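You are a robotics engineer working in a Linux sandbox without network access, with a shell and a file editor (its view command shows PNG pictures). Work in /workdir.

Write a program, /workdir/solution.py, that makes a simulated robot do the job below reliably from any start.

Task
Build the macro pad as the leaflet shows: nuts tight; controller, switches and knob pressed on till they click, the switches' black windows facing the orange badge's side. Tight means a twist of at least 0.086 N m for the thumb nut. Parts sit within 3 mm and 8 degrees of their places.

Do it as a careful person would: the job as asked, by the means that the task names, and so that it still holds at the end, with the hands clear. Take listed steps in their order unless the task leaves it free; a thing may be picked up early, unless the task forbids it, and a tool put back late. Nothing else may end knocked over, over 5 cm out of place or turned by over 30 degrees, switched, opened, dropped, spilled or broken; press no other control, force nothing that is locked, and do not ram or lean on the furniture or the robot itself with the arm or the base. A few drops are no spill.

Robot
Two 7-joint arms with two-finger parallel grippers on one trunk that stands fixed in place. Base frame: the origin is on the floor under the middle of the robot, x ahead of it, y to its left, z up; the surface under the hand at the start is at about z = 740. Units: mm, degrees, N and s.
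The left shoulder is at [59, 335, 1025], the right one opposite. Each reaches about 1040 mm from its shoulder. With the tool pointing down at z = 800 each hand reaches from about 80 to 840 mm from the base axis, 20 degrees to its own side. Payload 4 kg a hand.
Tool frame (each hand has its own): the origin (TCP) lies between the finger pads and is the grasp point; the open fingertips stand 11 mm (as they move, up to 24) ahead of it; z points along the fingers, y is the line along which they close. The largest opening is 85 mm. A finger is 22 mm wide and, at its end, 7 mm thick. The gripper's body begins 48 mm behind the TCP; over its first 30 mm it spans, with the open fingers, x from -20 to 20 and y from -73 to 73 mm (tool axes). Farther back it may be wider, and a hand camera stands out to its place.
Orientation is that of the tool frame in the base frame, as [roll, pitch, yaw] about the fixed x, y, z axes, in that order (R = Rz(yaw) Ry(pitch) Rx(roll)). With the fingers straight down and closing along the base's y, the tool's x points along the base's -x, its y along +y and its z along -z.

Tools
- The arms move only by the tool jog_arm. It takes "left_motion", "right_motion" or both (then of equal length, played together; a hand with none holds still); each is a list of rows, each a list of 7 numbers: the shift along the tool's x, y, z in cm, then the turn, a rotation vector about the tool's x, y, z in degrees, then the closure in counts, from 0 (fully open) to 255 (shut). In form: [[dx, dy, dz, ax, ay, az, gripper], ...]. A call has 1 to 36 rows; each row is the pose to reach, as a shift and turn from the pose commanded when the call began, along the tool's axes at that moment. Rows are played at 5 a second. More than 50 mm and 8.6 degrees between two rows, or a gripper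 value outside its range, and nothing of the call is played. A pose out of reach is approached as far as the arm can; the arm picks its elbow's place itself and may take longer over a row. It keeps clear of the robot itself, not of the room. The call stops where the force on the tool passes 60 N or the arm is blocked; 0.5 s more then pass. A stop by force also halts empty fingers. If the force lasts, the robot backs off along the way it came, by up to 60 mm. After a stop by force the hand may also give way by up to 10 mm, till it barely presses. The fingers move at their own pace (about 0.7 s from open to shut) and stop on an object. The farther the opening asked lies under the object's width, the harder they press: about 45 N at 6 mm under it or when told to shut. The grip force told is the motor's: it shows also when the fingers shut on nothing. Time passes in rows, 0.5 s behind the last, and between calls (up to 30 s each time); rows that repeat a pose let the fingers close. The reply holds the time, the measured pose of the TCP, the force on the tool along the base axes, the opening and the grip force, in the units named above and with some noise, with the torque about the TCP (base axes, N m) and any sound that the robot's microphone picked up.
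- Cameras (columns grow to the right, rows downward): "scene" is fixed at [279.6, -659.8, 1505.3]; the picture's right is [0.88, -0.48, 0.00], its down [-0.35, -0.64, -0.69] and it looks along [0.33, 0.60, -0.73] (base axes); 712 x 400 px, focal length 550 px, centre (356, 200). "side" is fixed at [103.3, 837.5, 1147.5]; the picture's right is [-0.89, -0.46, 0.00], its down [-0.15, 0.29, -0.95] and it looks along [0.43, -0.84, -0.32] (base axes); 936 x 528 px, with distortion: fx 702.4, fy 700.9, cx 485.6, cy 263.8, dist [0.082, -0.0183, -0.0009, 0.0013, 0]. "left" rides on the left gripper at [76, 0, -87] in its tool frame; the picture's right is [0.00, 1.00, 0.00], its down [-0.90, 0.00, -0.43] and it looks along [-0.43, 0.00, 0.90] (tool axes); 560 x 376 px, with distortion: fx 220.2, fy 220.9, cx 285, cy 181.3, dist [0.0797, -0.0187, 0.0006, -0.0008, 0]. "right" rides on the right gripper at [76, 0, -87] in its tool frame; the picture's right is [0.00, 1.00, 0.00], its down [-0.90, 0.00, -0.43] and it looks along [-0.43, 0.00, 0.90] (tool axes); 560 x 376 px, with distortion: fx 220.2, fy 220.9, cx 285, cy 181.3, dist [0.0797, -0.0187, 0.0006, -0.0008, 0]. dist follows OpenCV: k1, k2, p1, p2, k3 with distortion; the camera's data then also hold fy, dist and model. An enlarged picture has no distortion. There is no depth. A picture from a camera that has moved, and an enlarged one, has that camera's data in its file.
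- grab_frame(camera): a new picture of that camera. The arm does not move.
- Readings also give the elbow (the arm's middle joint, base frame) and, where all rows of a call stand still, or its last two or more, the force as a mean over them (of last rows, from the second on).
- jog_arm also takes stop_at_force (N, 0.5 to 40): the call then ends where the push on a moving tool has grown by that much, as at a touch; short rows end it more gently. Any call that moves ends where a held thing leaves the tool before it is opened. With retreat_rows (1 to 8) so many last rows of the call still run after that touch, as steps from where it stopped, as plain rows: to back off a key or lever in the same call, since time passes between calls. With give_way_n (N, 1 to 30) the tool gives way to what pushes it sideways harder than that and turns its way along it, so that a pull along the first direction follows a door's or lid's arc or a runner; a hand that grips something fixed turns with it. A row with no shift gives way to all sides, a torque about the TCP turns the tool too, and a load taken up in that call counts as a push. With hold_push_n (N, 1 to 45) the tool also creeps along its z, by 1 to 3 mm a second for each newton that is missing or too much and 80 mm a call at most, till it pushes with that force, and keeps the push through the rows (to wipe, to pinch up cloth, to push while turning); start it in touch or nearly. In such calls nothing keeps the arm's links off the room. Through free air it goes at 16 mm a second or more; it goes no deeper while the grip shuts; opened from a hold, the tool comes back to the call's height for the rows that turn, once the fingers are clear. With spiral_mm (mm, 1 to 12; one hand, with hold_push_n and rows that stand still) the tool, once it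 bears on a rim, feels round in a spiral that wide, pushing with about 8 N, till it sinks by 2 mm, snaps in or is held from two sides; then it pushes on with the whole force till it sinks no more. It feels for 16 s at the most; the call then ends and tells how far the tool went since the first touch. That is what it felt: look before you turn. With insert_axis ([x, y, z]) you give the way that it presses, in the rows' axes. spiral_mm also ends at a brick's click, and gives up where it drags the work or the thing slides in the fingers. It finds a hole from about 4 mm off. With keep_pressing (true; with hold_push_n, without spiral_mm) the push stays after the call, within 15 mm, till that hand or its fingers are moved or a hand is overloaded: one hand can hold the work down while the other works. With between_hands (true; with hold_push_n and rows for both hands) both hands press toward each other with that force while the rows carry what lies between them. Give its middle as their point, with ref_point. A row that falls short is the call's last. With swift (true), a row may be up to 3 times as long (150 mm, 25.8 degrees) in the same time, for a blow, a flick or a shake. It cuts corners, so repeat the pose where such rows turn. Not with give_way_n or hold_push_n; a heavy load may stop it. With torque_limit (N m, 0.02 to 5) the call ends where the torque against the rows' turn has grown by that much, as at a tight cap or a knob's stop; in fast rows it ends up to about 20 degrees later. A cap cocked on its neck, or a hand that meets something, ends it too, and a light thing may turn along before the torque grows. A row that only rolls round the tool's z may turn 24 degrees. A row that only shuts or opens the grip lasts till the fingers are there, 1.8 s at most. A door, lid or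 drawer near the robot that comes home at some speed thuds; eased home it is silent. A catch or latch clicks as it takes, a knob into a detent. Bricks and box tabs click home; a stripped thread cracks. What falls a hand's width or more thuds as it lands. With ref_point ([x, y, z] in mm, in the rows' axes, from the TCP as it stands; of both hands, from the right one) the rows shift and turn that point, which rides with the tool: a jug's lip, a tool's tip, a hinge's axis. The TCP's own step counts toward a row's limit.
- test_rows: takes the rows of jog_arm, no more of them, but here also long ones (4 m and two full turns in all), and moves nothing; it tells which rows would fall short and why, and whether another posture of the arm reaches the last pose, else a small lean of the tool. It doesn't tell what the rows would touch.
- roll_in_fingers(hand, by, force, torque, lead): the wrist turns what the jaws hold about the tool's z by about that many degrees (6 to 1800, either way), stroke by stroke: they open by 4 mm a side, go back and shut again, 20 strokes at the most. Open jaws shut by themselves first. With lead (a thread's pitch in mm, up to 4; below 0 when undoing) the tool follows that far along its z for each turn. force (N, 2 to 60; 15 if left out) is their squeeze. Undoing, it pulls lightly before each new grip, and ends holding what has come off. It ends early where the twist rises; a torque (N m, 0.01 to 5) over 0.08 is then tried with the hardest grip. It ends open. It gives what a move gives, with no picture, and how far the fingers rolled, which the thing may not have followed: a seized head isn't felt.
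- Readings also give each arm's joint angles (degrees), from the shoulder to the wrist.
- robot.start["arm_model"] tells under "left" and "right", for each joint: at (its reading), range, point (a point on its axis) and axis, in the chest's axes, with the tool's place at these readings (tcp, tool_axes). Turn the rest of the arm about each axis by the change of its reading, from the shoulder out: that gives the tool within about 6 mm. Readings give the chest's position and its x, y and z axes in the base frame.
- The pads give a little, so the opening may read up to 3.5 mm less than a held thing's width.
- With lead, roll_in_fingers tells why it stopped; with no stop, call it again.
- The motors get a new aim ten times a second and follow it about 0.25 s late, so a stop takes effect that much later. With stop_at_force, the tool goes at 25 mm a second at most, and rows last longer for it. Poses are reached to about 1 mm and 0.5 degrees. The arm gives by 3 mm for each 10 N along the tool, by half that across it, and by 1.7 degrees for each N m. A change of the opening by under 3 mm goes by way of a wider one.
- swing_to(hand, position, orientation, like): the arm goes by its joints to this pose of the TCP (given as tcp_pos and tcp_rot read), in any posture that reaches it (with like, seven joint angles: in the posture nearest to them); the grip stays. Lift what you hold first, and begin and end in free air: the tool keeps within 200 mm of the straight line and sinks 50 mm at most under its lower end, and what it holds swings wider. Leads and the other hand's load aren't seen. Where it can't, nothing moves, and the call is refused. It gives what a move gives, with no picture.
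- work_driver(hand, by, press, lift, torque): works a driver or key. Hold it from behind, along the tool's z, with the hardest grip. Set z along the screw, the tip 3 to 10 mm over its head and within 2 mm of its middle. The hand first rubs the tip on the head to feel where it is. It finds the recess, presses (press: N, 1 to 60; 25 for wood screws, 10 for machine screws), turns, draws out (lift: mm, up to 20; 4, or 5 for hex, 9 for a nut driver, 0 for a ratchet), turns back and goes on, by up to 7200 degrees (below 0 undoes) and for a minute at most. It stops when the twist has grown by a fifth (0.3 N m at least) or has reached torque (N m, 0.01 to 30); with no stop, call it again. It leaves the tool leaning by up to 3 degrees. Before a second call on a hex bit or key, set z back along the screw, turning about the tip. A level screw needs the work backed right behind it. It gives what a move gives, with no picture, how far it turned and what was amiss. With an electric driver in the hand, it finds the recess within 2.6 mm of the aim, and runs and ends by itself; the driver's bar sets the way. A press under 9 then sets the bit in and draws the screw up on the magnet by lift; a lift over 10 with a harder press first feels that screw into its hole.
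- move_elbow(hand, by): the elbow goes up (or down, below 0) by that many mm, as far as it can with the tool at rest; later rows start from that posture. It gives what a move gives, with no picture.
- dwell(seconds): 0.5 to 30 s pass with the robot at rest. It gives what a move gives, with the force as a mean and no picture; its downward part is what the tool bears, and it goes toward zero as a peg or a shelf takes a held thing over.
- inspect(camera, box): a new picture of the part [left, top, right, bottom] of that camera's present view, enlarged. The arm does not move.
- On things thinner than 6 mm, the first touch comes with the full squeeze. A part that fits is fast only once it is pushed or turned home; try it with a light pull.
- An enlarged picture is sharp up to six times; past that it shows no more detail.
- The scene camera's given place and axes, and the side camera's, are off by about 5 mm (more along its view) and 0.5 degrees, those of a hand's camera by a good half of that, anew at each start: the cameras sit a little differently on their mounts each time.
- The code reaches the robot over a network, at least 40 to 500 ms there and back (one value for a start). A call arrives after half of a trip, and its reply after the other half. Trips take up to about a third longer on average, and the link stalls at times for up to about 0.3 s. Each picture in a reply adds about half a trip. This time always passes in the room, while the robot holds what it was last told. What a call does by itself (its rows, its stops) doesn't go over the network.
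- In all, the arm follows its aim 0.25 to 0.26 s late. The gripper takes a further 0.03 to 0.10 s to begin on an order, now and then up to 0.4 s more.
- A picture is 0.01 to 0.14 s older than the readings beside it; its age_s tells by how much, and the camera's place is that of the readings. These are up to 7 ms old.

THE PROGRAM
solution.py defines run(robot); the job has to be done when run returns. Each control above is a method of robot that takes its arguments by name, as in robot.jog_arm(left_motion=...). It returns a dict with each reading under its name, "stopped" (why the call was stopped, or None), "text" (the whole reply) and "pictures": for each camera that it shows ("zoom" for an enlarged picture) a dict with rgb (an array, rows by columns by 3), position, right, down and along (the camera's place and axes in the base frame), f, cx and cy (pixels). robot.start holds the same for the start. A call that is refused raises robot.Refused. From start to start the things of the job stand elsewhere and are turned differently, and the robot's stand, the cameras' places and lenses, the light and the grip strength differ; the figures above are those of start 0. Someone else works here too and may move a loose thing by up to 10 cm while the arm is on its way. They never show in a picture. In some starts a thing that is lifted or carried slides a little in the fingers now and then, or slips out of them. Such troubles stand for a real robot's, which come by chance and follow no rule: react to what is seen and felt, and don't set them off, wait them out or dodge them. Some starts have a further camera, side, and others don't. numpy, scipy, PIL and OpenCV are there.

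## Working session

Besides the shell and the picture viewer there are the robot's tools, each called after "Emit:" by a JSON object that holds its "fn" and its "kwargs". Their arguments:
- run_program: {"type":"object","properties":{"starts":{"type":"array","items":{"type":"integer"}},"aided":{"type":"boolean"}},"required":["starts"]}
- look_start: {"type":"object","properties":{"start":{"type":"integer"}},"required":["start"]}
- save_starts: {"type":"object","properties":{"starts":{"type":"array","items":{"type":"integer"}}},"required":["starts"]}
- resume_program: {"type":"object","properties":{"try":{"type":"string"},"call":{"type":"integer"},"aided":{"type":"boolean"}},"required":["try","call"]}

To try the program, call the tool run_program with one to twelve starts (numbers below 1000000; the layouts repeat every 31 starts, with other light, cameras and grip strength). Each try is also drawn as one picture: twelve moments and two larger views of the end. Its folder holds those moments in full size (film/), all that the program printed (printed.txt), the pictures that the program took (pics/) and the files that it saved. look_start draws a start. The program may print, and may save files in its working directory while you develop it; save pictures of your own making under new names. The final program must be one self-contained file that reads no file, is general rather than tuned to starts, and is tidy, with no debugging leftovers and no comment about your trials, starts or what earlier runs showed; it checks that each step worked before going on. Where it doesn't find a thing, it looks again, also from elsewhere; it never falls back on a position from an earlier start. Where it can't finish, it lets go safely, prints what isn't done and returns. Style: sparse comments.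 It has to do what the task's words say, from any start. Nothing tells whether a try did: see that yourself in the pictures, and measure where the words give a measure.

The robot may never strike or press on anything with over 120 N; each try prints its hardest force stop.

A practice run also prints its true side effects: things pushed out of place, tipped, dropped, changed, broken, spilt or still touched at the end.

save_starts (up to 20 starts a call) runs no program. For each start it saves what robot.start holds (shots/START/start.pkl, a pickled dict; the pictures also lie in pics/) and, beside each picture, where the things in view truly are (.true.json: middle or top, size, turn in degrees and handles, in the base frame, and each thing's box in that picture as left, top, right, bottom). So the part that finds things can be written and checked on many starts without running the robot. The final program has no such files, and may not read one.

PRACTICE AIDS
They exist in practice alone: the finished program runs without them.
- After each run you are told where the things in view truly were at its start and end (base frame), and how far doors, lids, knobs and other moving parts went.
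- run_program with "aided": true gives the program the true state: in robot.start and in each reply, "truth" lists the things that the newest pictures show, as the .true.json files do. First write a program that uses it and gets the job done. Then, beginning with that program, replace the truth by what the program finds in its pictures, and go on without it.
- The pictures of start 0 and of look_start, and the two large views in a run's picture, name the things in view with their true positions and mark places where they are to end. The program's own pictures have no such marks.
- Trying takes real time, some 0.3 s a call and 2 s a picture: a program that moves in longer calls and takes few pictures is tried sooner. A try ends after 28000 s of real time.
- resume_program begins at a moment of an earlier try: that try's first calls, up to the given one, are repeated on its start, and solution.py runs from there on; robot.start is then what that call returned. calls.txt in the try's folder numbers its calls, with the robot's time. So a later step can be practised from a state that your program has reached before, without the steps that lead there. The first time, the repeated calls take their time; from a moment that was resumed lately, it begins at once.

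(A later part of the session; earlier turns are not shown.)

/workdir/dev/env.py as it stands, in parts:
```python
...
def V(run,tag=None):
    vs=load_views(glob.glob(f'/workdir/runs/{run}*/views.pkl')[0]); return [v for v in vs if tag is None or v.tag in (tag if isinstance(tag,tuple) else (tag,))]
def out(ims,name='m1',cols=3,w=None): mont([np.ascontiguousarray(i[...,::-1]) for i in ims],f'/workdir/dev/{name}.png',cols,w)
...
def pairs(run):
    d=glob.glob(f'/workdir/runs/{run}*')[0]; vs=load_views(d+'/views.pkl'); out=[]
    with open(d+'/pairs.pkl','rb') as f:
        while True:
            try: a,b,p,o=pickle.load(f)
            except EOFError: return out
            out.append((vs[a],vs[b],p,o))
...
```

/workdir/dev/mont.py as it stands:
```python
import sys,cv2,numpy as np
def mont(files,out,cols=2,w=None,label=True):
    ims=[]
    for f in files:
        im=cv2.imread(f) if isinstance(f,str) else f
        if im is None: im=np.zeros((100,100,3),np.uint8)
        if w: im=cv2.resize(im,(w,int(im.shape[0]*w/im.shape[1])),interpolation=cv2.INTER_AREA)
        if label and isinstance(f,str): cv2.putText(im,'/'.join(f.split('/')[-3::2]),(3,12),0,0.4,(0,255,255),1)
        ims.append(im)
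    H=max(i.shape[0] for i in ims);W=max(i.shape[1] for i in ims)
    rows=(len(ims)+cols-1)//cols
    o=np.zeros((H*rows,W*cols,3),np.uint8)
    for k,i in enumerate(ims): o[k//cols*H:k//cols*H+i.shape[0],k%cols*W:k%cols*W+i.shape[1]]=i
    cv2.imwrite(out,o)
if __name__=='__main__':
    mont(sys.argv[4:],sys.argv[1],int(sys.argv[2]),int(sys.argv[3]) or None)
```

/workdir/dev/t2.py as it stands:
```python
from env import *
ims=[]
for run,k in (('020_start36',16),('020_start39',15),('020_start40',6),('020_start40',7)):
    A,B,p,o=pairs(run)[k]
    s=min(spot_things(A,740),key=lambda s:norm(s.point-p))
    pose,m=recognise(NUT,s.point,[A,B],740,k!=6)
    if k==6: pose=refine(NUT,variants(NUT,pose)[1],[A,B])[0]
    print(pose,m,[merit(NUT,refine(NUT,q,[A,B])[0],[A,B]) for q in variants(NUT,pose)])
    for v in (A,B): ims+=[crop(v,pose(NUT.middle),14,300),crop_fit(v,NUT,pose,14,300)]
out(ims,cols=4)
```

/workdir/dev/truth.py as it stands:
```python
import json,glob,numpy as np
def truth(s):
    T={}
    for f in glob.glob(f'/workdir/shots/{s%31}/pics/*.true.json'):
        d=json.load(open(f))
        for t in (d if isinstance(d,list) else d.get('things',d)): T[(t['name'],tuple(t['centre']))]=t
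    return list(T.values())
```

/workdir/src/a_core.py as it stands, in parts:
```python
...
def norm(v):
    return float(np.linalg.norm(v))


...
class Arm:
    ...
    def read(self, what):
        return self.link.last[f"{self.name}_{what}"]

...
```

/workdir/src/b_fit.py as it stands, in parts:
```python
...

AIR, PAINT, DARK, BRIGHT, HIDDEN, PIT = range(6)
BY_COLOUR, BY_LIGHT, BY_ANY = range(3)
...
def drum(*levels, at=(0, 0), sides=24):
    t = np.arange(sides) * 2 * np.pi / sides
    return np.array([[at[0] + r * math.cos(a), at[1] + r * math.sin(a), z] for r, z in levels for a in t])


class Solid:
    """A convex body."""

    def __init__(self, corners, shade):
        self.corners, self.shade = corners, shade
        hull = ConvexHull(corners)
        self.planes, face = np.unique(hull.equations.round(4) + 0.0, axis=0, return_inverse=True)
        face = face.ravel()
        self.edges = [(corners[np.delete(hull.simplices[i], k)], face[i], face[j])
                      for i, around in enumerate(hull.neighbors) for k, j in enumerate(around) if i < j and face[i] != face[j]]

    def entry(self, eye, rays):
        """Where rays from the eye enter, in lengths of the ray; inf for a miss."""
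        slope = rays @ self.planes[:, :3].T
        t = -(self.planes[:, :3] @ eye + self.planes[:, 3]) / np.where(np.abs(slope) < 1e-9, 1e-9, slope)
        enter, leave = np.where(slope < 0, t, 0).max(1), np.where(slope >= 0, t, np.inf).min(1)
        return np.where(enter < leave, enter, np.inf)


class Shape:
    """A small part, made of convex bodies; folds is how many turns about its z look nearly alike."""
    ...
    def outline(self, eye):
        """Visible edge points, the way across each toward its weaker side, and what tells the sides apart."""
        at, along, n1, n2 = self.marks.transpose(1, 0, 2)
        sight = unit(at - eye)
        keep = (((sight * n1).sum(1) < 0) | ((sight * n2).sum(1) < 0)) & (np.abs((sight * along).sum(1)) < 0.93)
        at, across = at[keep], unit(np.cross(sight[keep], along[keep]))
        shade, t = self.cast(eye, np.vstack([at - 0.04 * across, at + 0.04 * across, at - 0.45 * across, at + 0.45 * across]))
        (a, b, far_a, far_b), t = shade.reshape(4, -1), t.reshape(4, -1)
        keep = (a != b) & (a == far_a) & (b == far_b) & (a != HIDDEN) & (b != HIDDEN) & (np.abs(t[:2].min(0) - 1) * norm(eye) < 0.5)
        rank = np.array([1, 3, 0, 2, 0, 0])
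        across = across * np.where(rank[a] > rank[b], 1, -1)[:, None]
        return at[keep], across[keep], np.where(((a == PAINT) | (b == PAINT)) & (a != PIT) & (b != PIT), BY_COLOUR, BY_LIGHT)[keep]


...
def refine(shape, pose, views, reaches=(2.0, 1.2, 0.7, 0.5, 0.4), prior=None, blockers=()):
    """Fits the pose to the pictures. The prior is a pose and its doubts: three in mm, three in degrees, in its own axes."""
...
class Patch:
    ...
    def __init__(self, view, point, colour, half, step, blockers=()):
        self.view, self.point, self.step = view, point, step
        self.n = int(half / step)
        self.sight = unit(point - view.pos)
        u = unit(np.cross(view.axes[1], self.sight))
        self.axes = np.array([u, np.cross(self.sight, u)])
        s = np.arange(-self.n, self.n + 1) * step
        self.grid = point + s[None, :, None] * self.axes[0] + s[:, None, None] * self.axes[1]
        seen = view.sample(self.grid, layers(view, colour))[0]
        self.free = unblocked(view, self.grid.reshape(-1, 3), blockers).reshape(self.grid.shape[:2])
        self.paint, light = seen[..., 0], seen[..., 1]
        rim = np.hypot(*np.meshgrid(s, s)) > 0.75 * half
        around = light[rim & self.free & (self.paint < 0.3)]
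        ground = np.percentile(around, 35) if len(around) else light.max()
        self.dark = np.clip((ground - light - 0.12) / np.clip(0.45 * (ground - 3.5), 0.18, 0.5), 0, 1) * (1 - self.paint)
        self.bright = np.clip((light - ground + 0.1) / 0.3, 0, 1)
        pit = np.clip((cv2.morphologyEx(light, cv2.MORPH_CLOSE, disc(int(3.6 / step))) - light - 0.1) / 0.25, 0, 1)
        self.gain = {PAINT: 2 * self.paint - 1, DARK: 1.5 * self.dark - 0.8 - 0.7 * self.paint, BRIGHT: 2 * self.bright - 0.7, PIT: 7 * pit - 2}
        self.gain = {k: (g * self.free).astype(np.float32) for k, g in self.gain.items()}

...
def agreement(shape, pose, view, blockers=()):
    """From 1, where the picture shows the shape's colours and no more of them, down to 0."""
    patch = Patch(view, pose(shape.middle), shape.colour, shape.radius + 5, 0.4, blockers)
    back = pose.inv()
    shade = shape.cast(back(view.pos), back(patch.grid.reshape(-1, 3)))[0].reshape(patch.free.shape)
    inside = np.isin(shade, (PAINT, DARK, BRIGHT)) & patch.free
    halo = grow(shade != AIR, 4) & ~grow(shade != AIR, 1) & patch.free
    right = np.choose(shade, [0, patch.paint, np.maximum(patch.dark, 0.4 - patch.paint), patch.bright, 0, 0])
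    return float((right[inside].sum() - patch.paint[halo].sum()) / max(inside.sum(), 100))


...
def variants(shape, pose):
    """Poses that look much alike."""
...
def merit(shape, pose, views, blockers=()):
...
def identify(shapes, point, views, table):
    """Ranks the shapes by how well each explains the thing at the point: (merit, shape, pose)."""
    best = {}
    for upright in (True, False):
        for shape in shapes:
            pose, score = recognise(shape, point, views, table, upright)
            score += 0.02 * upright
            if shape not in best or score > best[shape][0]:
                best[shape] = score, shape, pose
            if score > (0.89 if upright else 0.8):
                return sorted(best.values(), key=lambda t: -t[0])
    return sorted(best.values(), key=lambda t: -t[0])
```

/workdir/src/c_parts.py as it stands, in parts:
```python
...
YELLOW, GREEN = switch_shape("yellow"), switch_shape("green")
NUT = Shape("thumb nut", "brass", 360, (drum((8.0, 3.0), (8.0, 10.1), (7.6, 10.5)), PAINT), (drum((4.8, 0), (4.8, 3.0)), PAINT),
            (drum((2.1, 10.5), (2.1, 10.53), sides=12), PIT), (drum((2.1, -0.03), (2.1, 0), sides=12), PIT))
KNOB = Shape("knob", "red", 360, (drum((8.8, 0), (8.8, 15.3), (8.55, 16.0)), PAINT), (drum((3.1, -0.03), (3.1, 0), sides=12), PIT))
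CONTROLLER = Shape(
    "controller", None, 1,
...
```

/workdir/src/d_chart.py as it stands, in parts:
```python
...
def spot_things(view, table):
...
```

View /workdir/dev/m1.png

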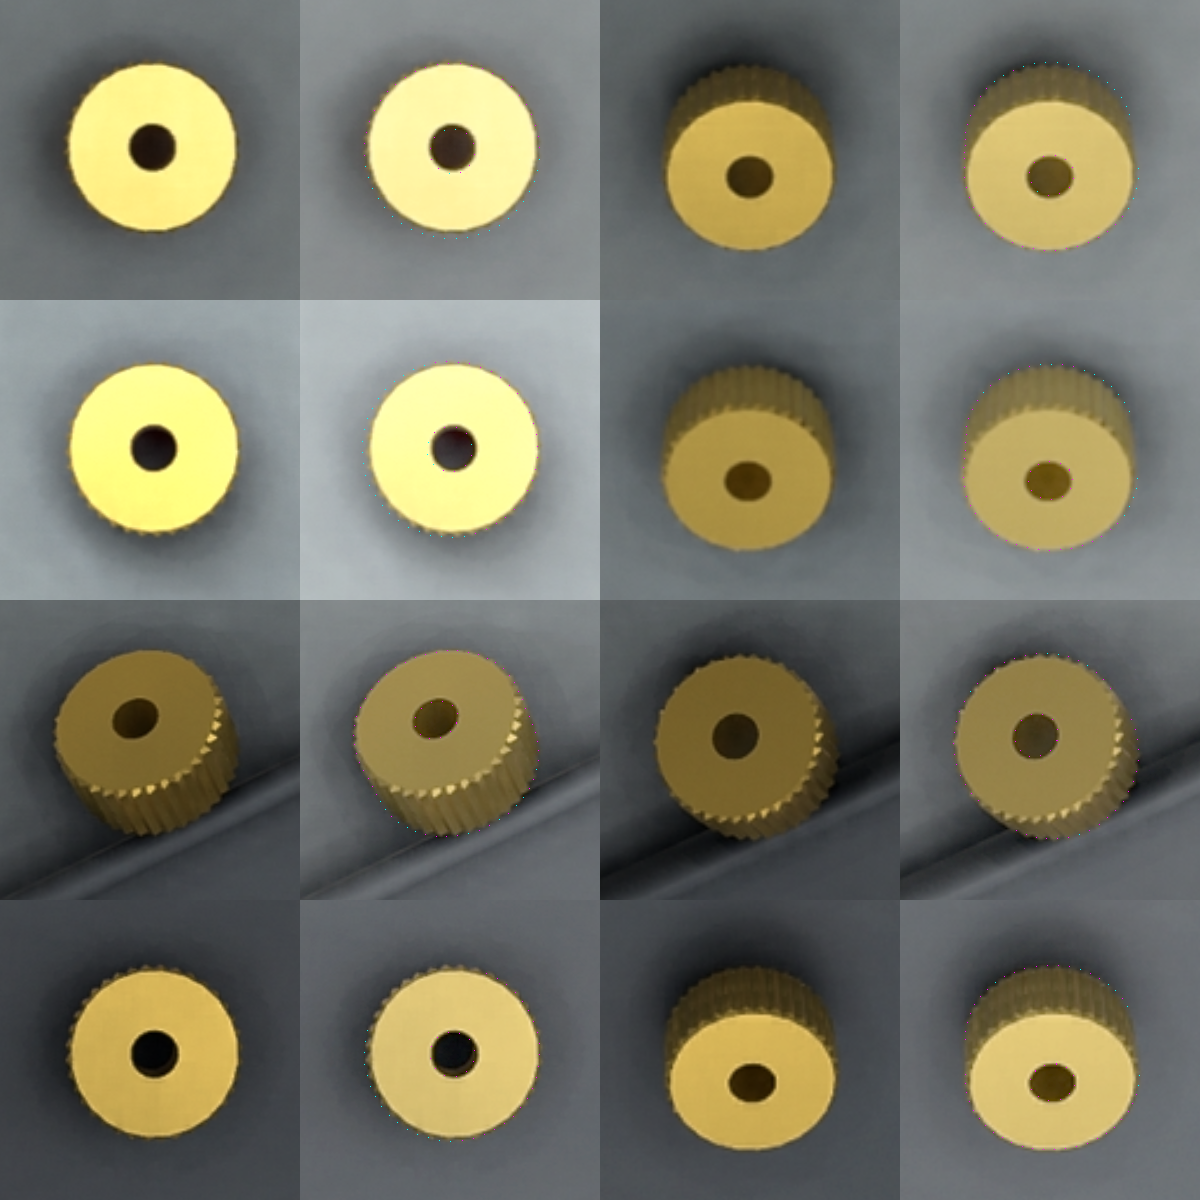

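```bash
cd /workdir; python3 - <<'EOF'
p='src/b_fit.py'; s=open(p).read()
s=s.replace('AIR, PAINT, DARK, BRIGHT, HIDDEN, PIT = range(6)','AIR, PAINT, DARK, BRIGHT, HIDDEN, PIT, FACE = range(7)')
s=s.replace('rank = np.array([1, 3, 0, 2, 0, 0])','rank = np.array([1, 3, 0, 2, 0, 0, 3])')
s=s.replace('''        return at[keep], across[keep], np.where(((a == PAINT) | (b == PAINT)) & (a != PIT) & (b != PIT), BY_COLOUR, BY_LIGHT)[keep]
''','''        painted = np.where((a == PIT) | (b == PIT), 0, (rank[a] == 3).astype(int) + (rank[b] == 3))
        return at[keep], across[keep], np.array([BY_LIGHT, BY_COLOUR, BY_ANY])[painted[keep]]
''')
s=s.replace('''        self.gain = {PAINT: 2 * self.paint - 1, DARK: 1.5 * self.dark - 0.8 - 0.7 * self.paint, BRIGHT: 2 * self.bright - 0.7, PIT: 7 * pit - 2}
''','''        self.gain = {PAINT: 2 * self.paint - 1, FACE: 2 * self.paint - 1, PIT: 7 * pit - 2,
                     DARK: 1.5 * self.dark - 0.8 - 0.7 * self.paint, BRIGHT: 2 * self.bright - 0.7}
''')
s=s.replace('np.isin(shade, (PAINT, DARK, BRIGHT))','np.isin(shade, (PAINT, DARK, BRIGHT, FACE))').replace('patch.bright, 0, 0])','patch.bright, 0, 0, patch.paint])')
s=s.replace('''class Solid:''','''def spot(radius, z, shade):
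    return drum((radius, z - 0.01), (radius, z + 0.01), sides=24 if radius > 4 else 12), shade


class Solid:''')
open(p,'w').write(s)
p='src/c_parts.py'; s=open(p).read()
a=s.index('NUT = '); b=s.index('CONTROLLER = Shape')
s=s[:a]+'''NUT = Shape("thumb nut", "brass", 360, (drum((7.9, 3.0), (7.9, 10.5)), PAINT), (drum((4.8, 0), (4.8, 3.0)), PAINT),
            spot(7.9, 10.5, FACE), spot(2.15, 10.53, PIT), spot(4.8, 0, FACE), spot(2.15, -0.03, PIT))
KNOB = Shape("knob", "red", 360, (drum((8.8, 0), (8.8, 15.3), (8.55, 16.0)), PAINT), spot(3.1, 0, PIT))
'''+s[b:]
open(p,'w').write(s)
EOF
sed -i 's/def spot(radius/def dot(radius/' src/b_fit.py; sed -i 's/spot(/dot(/g' src/c_parts.py
cd dev; python3 t2.py; cat > t3.py <<'EOF'
from env import *
for run,ks in (('020_start36',(7,9,16,17)),('020_start39',(5,14,15)),('020_start40',(6,7,8,16))):
    P=pairs(run)
    for k in ks:
        A,B,p,o=P[k]
        s=min(spot_things(A,740),key=lambda s:norm(s.point-p))
        m,sh,pose=identify([NUT,YELLOW],s.point,[A,B],740)[0]
        print(run,k,round(m,2),sh.name,pose,[round(merit(NUT,refine(NUT,q,[A,B])[0],[A,B]),2) for q in variants(NUT,pose)])
EOF
python3 t3.py
```

```text
<[722.04  85.14 740.62] tilt 0.1 yaw -0.6> 0.8426451963600314 [np.float64(0.8700842877468473), np.float64(0.7122509334055199)]
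<[613.34  81.9  740.49] tilt 0.1 yaw 7.3> 0.8650138769081469 [np.float64(0.8825401906264743), np.float64(0.7108593539358385)]
<[ 793.44 -304.32  752.6 ] tilt 150.9 yaw 102.9> 0.9713490078299121 [np.float64(0.7491976108648457), np.float64(0.9657383295086903)]
<[ 751.96 -299.07  744.03] tilt 0.2 yaw 1.5> 0.9340704723914462 [np.float64(0.9533345697333668), np.float64(0.7325561656897722)]
020_start36 7 0.96 thumb nut <[ 809.04 -127.5   735.41] tilt 0.0 yaw 1.1> [np.float64(1.01), np.float64(0.79)]
020_start36 9 0.9 thumb nut <[ 415.78 -117.83  740.07] tilt 4.6 yaw 135.1> [np.float64(0.9), np.float64(0.69)]
020_start36 16 0.88 thumb nut <[723.16  84.41 740.66] tilt 6.1 yaw -165.3> [np.float64(0.88), np.float64(0.71)]
020_start36 17 0.9 thumb nut <[677.06 106.86 740.32] tilt 5.2 yaw 25.6> [np.float64(0.9), np.float64(0.67)]
020_start39 5 0.92 thumb nut <[ 409.21 -246.35  740.24] tilt 0.1 yaw 0.8> [np.float64(0.93), np.float64(0.7)]
020_start39 14 0.94 thumb nut <[690.39  43.11 739.72] tilt 0.1 yaw 1.7> [np.float64(0.94), np.float64(0.69)]
020_start39 15 0.89 thumb nut <[613.34  81.9  740.49] tilt 0.1 yaw 7.3> [np.float64(0.88), np.float64(0.71)]
020_start40 6 0.97 thumb nut <[ 785.89 -304.01  741.76] tilt 38.7 yaw 70.5> [np.float64(0.97), np.float64(0.76)]
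020_start40 7 0.95 thumb nut <[ 751.96 -299.07  744.03] tilt 0.2 yaw 1.5> [np.float64(0.95), np.float64(0.73)]
020_start40 8 0.96 thumb nut <[ 680.01 -273.07  743.83] tilt 0.2 yaw 2.4> [np.float64(0.94), np.float64(0.73)]
020_start40 16 0.91 thumb nut <[683.06 135.71 740.2 ] tilt 0.1 yaw -0.8> [np.float64(0.9), np.float64(0.69)]
```

```bash
cd /workdir; sed -i 's/score += 0.02 \* upright/score += 0.04 * upright/; s/(0.89 if upright else 0.8)/(0.905 if upright else 0.8)/' src/b_fit.py
cd dev; cat > t2.py <<'EOF'
from env import *
vs=V('011_start0'); vs2=V('011_start10')
print([v.tag for v in vs[-3:]])
out([v.rgb for v in vs[-2:]+vs2[-2:]],cols=2,w=800)
EOF
python3 t2.py
```

```text
['check_held<lay_plate', 'peek<measure_sheet', 'peek<measure_sheet']
```

View /workdir/dev/m1.png

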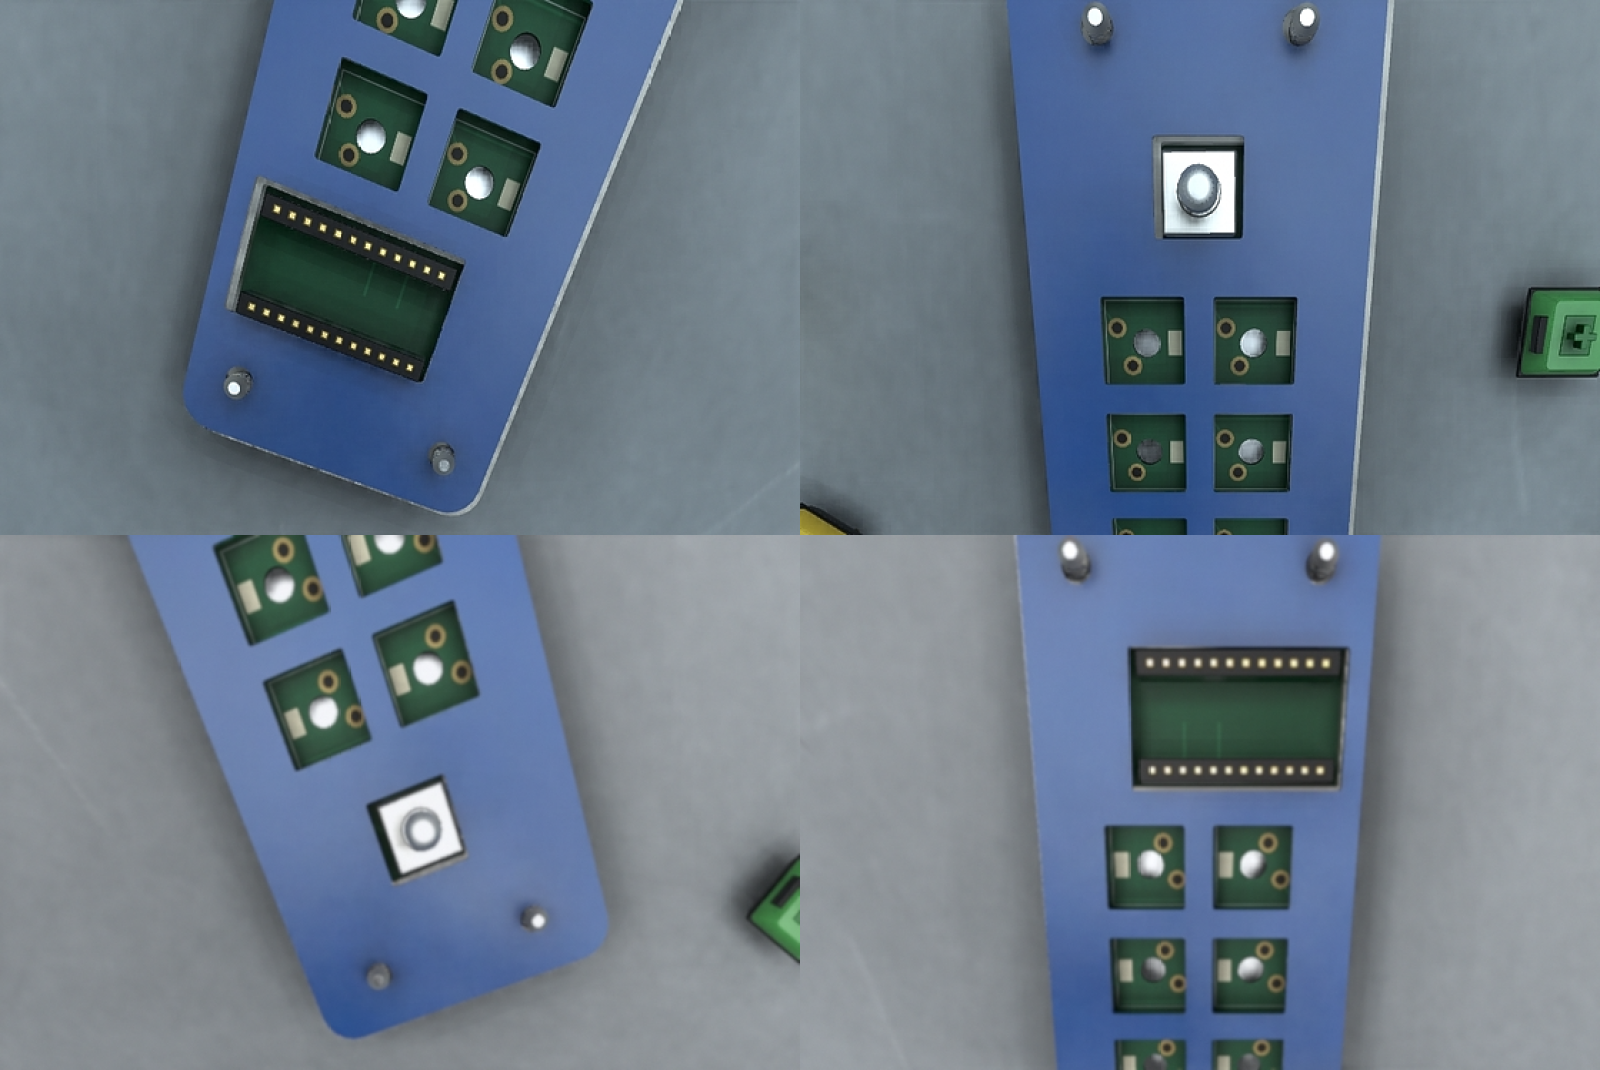

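```bash
cd /workdir; ls; wc -l src/*.py; cat src/a_core.py
```

```text
dev
pics
runs
shots
solution.py
src
start0
  425 src/a_core.py
  381 src/b_fit.py
   45 src/c_parts.py
  204 src/d_chart.py
  148 src/e_hands.py
   75 src/f_job.py
 1278 total
"""Builds the macro pad: four plates, four thumb nuts, controller, ten switches and the knob."""
import math

import cv2
import numpy as np
from scipy.optimize import least_squares
from scipy.spatial import ConvexHull
from scipy.spatial.transform import Rotation

EX, EY, EZ = np.eye(3)
CAM_AT = np.array([76.0, 0.0, -87.0])
CAM_AXES = np.array([[0, 1, 0], [-0.90225, 0, -0.43121], [-0.43121, 0, 0.90225]])
TOOL_DOWN = np.diag([-1.0, 1.0, -1.0])
WRIST = 309.5
REACH = 726.0


class Setback(Exception):
    """A step did not work out and may be tried again."""


class GiveUp(Exception):
    """The job cannot go on."""


# ---------------------------------------------------------------- geometry

def vec(*v):
    return np.array(v, float)


def norm(v):
    return float(np.linalg.norm(v))


def unit(v):
    return np.asarray(v, float) / (np.linalg.norm(v, axis=-1, keepdims=True) + 1e-12)


def turn(v):
    return cv2.Rodrigues(np.radians(np.asarray(v, float)))[0]


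def rotvec(R):
    return Rotation.from_matrix(R).as_rotvec(degrees=True)


def rz(deg):
    return turn([0, 0, deg])


def wrap(deg, period=360.0):
    return (deg + period / 2) % period - period / 2


def angle(a, b):
    return math.degrees(math.atan2(norm(np.cross(a, b)), float(np.dot(a, b))))


def swing(a, b):
    """The shortest turn that takes direction a to b."""
    axis = np.cross(a, b)
    if norm(axis) < 1e-9:
        axis = np.cross(a, EX if abs(a[0]) < 0.9 else EY)
    return turn(unit(axis) * angle(a, b))


def bearing(v):
    return math.degrees(math.atan2(v[1], v[0]))


class Pose:
    def __init__(self, p, R=None):
        self.p = np.array(p, float)
        self.R = np.eye(3) if R is None else np.array(R, float)

    def __matmul__(self, other):
        return Pose(self.p + self.R @ other.p, self.R @ other.R)

    def __call__(self, points):
        return np.asarray(points, float) @ self.R.T + self.p

    def inv(self):
        return Pose(-self.R.T @ self.p, self.R.T)

    def moved(self, d):
        return Pose(self.p + d, self.R)

    def raised(self, dz):
        return self.moved(EZ * dz)

    def at_height(self, z):
        return self.raised(z - self.p[2])

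    @property
    def tilt(self):
        return angle(self.R[:, 2], EZ)

    @property
    def yaw(self):
        return bearing((swing(self.R[:, 2], EZ) @ self.R)[:, 0])

    def level(self):
        return Pose(self.p, rz(self.yaw))


def flipped(pose):
    return Pose(pose.p, pose.R @ rz(180))


def lean_of(tool):
    return angle(tool.R[:, 2], -EZ)


def tool_down(yaw, lean=0.0):
    """Fingers down, the camera's side facing away from yaw; lean swings the fingers toward yaw."""
    return rz(yaw) @ TOOL_DOWN @ turn([0, -lean, 0])


def split_tool(R):
    """A tool orientation as a yaw about the vertical and a lean (rotation vector) after it."""
    lean = swing(-EZ, R[:, 2])
    return bearing(-(lean.T @ R)[:, 0]), rotvec(lean)


def tip_ahead(opening):
    return float(np.interp(opening, [10, 18, 28, 46, 65, 75, 85], [24.1, 24.0, 23.5, 21.6, 17.5, 14.6, 10.8]))


# ---------------------------------------------------------------- cameras

class View:
    """A picture with the place of its camera."""

    def __init__(self, picture, arm=None):
        self.rgb = np.ascontiguousarray(picture["rgb"])
        self.f = vec(picture["f"], picture.get("fy") or picture["f"])
        self.c = vec(picture["cx"], picture["cy"])
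        self.dist = picture.get("dist")
        self.size = vec(*self.rgb.shape[1::-1])
        self.cache = {}
        self.tool = None
        if arm is None:
            self.pos = np.array(picture["position"], float)
            self.axes = np.array([picture[k] for k in ("right", "down", "along")], float)
        else:
            self.tool, self.opening, self.hand = arm.pose, arm.opening, arm.name
            self.mount(arm.mount)
            self.balance(arm.white)

    def balance(self, gains):
        self.rgb = np.clip(self.rgb * gains + 0.5, 0, 255).astype(np.uint8)

    def mount(self, error, slip=np.zeros(6)):
        R = turn(slip[3:]) @ self.tool.R
        self.pos = self.tool.p + slip[:3] + R @ (CAM_AT + error[:3])
        self.axes = CAM_AXES @ (R @ turn(error[3:])).T

    def project(self, points):
        d = (np.asarray(points, float) - self.pos) @ self.axes.T
        xy = d[..., :2] / np.maximum(d[..., 2:], 1e-3)
        if self.dist is not None:
            r = np.minimum((xy ** 2).sum(-1, keepdims=True), 3.0)
            xy = xy * (1 + r * (self.dist[0] + r * self.dist[1]))
        return self.c + self.f * xy

    def rays(self, uv):
        seen = xy = (np.asarray(uv, float) - self.c) / self.f
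        for _ in range(0 if self.dist is None else 8):
            r = (xy ** 2).sum(-1, keepdims=True)
            xy = seen / (1 + r * (self.dist[0] + r * self.dist[1]))
        return xy @ self.axes[:2] + self.axes[2]

    def on_level(self, uv, z):
        d = self.rays(uv)
        return self.pos + d * ((z - self.pos[2]) / d[..., 2:])

    def margin(self, uv):
        return np.minimum(uv, self.size - 1 - uv).min(-1)

    def sample(self, points, image=None):
        """The picture at a grid of points, and how far inside the picture each lies."""
        uv = self.project(points).astype(np.float32)
        image = self.rgb if image is None else image
        return cv2.remap(image, uv[..., 0], uv[..., 1], cv2.INTER_LINEAR, borderMode=cv2.BORDER_REPLICATE), self.margin(uv)


def level_grid(centre, z, step, rows, cols=None):
    x = (np.arange(rows) - (rows - 1) / 2) * step + centre[0]
    y = (np.arange(cols or rows) - ((cols or rows) - 1) / 2) * step + centre[1]
    X, Y = np.meshgrid(x, y, indexing="ij")
    return np.stack([X, Y, np.full_like(X, z)], -1)


def blur(image, sigma):
    return cv2.GaussianBlur(image, (0, 0), sigma)


def disc(radius):
    return cv2.getStructuringElement(cv2.MORPH_ELLIPSE, (2 * radius + 1, 2 * radius + 1))


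def grow(mask, radius):
    return cv2.dilate(mask.astype(np.uint8), disc(radius)) > 0


def shrink(mask, radius):
    return cv2.erode(mask.astype(np.uint8), disc(radius)) > 0


# ---------------------------------------------------------------- arms

class Link:
    """The connection to the robot, with its newest readings."""

    def __init__(self, robot):
        self.robot = robot
        self.last = robot.start

    def do(self, control, **args):
        try:
            reply = getattr(self.robot, control)(**args)
        except self.robot.Refused as refusal:
            raise Setback(f"{control} was refused: {refusal}") from None
        if "left_tcp_pos" in reply:
            self.last = reply
        return reply


class Arm:
    def __init__(self, link, name):
        self.link, self.name = link, name
        self.side = 1 if name == "left" else -1
        start = link.robot.start
        self.shoulder = vec(*start["chest position"]) + vec(59, 335 * self.side, 0)
        self.lens = start["pictures"][name]
        self.mount, self.white = np.zeros(6), np.ones(3)
        self.grip = self.opening
        self.aim, self.doubt = self.pose, 0.1

    def read(self, what):
        return self.link.last[f"{self.name}_{what}"]

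    @property
    def pose(self):
        return Pose(self.read("tcp_pos"), Rotation.from_euler("xyz", self.read("tcp_rot"), degrees=True).as_matrix())

    @property
    def opening(self):
        return float(self.read("opening"))

    @property
    def force(self):
        return vec(*self.link.last.get(f"{self.name}_mean force", self.read("ft_force")))

    def twist(self, pose):
        """How far the wrist is wound at this pose, from 0 to 305 within its travel."""
        yaw, _ = split_tool(pose.R)
        wound = self.side * (yaw - bearing(pose.p - pose.R[:, 2] * WRIST - self.shoulder))
        return (wound + 30) % 360 - 30

    def stretch(self, pose):
        return norm(pose.p - pose.R[:, 2] * WRIST - self.shoulder)

    def reaches(self, pose, spare=0.0):
        to_wrist = pose.p - pose.R[:, 2] * WRIST - self.shoulder
        d = norm(to_wrist)
        if not 260 < d < REACH - spare or not -5 <= self.twist(pose) <= 300:
            return False
        along = to_wrist / d
        near = (421 ** 2 - 314.5 ** 2 + d * d) / (2 * d)
        elbow = along * near + unit(EZ - along * along[2]) * math.sqrt(max(421 ** 2 - near ** 2, 0))
        return angle(to_wrist - elbow, pose.R[:, 2]) < 110 and self.side * to_wrist[1] > -620 and to_wrist[0] > 60

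    def path(self, a, b, step=45.0, spin=8.0):
        """Poses from a to b that turn the way the wrist's travel allows."""
        (yaw_a, lean_a), (yaw_b, lean_b) = split_tool(a.R), split_tool(b.R)
        wound = self.side * (self.twist(b) - self.twist(a))
        swept = bearing(b.p - b.R[:, 2] * WRIST - self.shoulder) - bearing(a.p - a.R[:, 2] * WRIST - self.shoulder)
        by = wound + swept + wrap(yaw_b - yaw_a - wound - swept)
        if abs(wrap(yaw_b - yaw_a)) < 20 and norm(b.p - a.p) < 80:
            by = wrap(yaw_b - yaw_a)
        lean_a, lean_b = rz(-yaw_a) @ lean_a, rz(-yaw_b) @ lean_b
        n = max(1, math.ceil(norm(b.p - a.p) / step), math.ceil(math.hypot(by, norm(lean_b - lean_a)) / spin))
        return [Pose(a.p + (b.p - a.p) * t, rz(yaw_a + by * t) @ turn(lean_a + (lean_b - lean_a) * t) @ TOOL_DOWN)
                for t in np.arange(1, n + 1) / n]

    def rows(self, poses, grips):
        back = self.aim.inv()
        return [[*map(float, (back @ q).p / 10), *map(float, rotvec((back @ q).R)), float(np.clip(255 - 3 * g, 0, 255))]
                for q, g in zip(poses, grips)]

    def play(self, poses, grip=None, **options):
        """Plays poses in as many calls as needed and returns the last reply."""
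        grips = list(np.broadcast_to(self.grip if grip is None else grip, len(poses)))
        while True:
            n = 1
            while n < min(36, len(poses)) and norm(rotvec(self.aim.R.T @ poses[n].R)) < 165:
                n += 1
            reply = self.link.do("jog_arm", **{f"{self.name}_motion": self.rows(poses[:n], grips[:n])}, **options)
            self.grip = float(grips[n - 1])
            reply["short"] = "short by" in reply["text"] or "out of reach" in reply["text"]
            if reply["stopped"] or reply["short"] or "hold_push_n" in options or "give_way_n" in options:
                self.resync(poses[:n] if "on the row's line" in reply["text"] else None)
                return reply
            self.aim = poses[n - 1]
            poses, grips = poses[n:], grips[n:]
            if not poses:
                return reply

    def resync(self, line=None):
        now = self.pose
        if line is not None and norm(line[-1].p - self.aim.p) > 0.1 and norm(rotvec(line[-1].R.T @ self.aim.R)) < 0.5:
            along = unit(line[-1].p - self.aim.p)
            self.aim = self.aim.moved(along * np.dot(now.p - self.aim.p, along))
            self.doubt += 0.05
        else:
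            self.aim, self.doubt = now, 0.5

    def learn(self, distance):
        """In free air the tool scatters round its aim, the more after a long move; this shows where the aim is."""
        now = self.pose
        self.doubt += 0.004 + (distance / 1200) ** 2
        gain = self.doubt / (self.doubt + 0.45 + min(distance / 40, 3))
        self.doubt *= 1 - gain
        self.aim = Pose(self.aim.p + gain * (now.p - self.aim.p), turn(max(gain, 0.06) * rotvec(now.R @ self.aim.R.T)) @ self.aim.R)

    def move(self, *goals, grip=None, rest=0, step=45.0):
        poses, begin = [], self.aim.p
        for goal in goals:
            poses += self.path(poses[-1] if poses else self.aim, goal, step)
        reply = self.play(poses + poses[-1:] * rest, grip)
        if reply["stopped"] or (reply["short"] and norm(self.pose.p - goals[-1].p) > 6):
            raise Setback(f"the {self.name} hand did not get there: {reply['stopped'] or 'out of reach'}")
        self.learn(norm(self.aim.p - begin))

    def settle(self, goal, within=0.4, tries=4, axes=vec(1, 1, 0)):
        """Nudges the tool until it stands close to the goal."""
        for _ in range(tries):
            off = (goal.p - self.pose.p) * axes
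            if norm(off) <= within:
                return
            self.play([Pose(self.aim.p + 0.7 * off, goal.R)] * 2)

    def feel(self, goal, force, step=3.0):
        """Moves straight toward the goal and tells whether it met something on the way."""
        return bool(self.play(self.path(self.aim, goal, step), stop_at_force=force)["stopped"])

    def set_grip(self, opening, rows=2):
        self.play([self.aim] * rows, opening)

    def camera(self, pose=None):
        view = View(self.lens, self)
        if pose is not None:
            view.tool = pose
            view.mount(self.mount)
        return view

    def look(self, point=None, zoom=1.0):
        if zoom <= 1:
            return View(self.link.do("grab_frame", camera=self.name)["pictures"][self.name], self)
        whole = self.camera()
        half = whole.size / 2 / zoom
        uv = np.clip(whole.c * vec(1, 0) if point is None else whole.project(point), half, whole.size - half)
        box = [int(round(x)) for x in (*(uv - half), *(uv + half))]
        return View(self.link.do("inspect", camera=self.name, box=box)["pictures"]["zoom"], self)


# ---------------------------------------------------------------- calibration on the table's grain

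def grain(view, grid):
    grey, inside = view.sample(grid, view.rgb.astype(np.float32).mean(2))
    fine = blur(grey, 1.3) / (blur(grey, 7) + 1) - 1
    fine -= blur(fine, 7)
    busy = grow((np.abs(fine) > 0.035) | (inside < 3), 6)
    return np.where(busy, 0, fine).astype(np.float32), busy


def grain_matches(a, b, grid, reach, half=22):
    """Pixel pairs that show the same spots of the table in two pictures."""
    (fine_a, busy_a), (fine_b, busy_b) = a[1], b[1]
    pairs, pad, step = [], half + reach, grid[1, 0, 0] - grid[0, 0, 0]
    for i in range(pad, grid.shape[0] - pad, 2 * half):
        for j in range(pad, grid.shape[1] - pad, 2 * half):
            patch = np.s_[i - half:i + half + 1, j - half:j + half + 1]
            if busy_a[patch].mean() > 0.1 or busy_b[patch].mean() > 0.1:
                continue
            score = cv2.matchTemplate(fine_b[i - pad:i + pad + 1, j - pad:j + pad + 1], fine_a[patch], cv2.TM_CCOEFF_NORMED)
            r, c = np.unravel_index(score.argmax(), score.shape)
            if score[r, c] < 0.55 or not (0 < r < 2 * reach and 0 < c < 2 * reach):
                continue
            dr, dc = (0.5 * (s[0] - s[2]) / (s[0] - 2 * s[1] + s[2]) for s in (score[r - 1:r + 2, c], score[r, c - 1:c + 2]))
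            shift = vec(r + dr - reach, c + dc - reach, 0) * step
            pairs.append([a[0].project(grid[i, j]), b[0].project(grid[i, j] + shift)])
    return np.array(pairs).reshape(-1, 2, 2)


def solve_mount(views, spot, table):
    """The hand camera's error of place and direction, or None where the pictures don't tell it."""
    grid = level_grid(spot, table, 0.4, 480)
    x = np.zeros(6 + 6 * len(views))
    spread = np.r_[[3.0] * 3, [0.4] * 3, np.tile([0.13] * 3 + [0.04] * 3, len(views))]

    def place(x):
        for k, view in enumerate(views):
            view.mount(x[:6], x[6 + 6 * k:12 + 6 * k])

    for reach in (34, 6):
        place(x)
        flat = [(view, grain(view, grid)) for view in views]
        links = [(a, b, grain_matches(flat[a], flat[b], grid, reach))
                 for a in range(len(views)) for b in range(a + 1, min(a + 4, len(views)))]
        links = [link for link in links if len(link[2]) >= 4]
        if len({k for link in links for k in link[:2]}) < len(views) - 1:
            return None

        def gaps(x):
            place(x)
            return np.concatenate([(views[a].on_level(uv[:, 0], table) - views[b].on_level(uv[:, 1], table))[:, :2].ravel()
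                                   for a, b, uv in links])

        for scale in (1.5, 0.15) if reach > 10 else (0.12,):
            x = least_squares(lambda x: np.r_[np.arcsinh(gaps(x) / scale) * scale / 0.12, x / spread], x, x_scale=spread, max_nfev=15).x
    good = np.median(np.abs(gaps(x))) < 0.15
    return x[:6] if good else None
```

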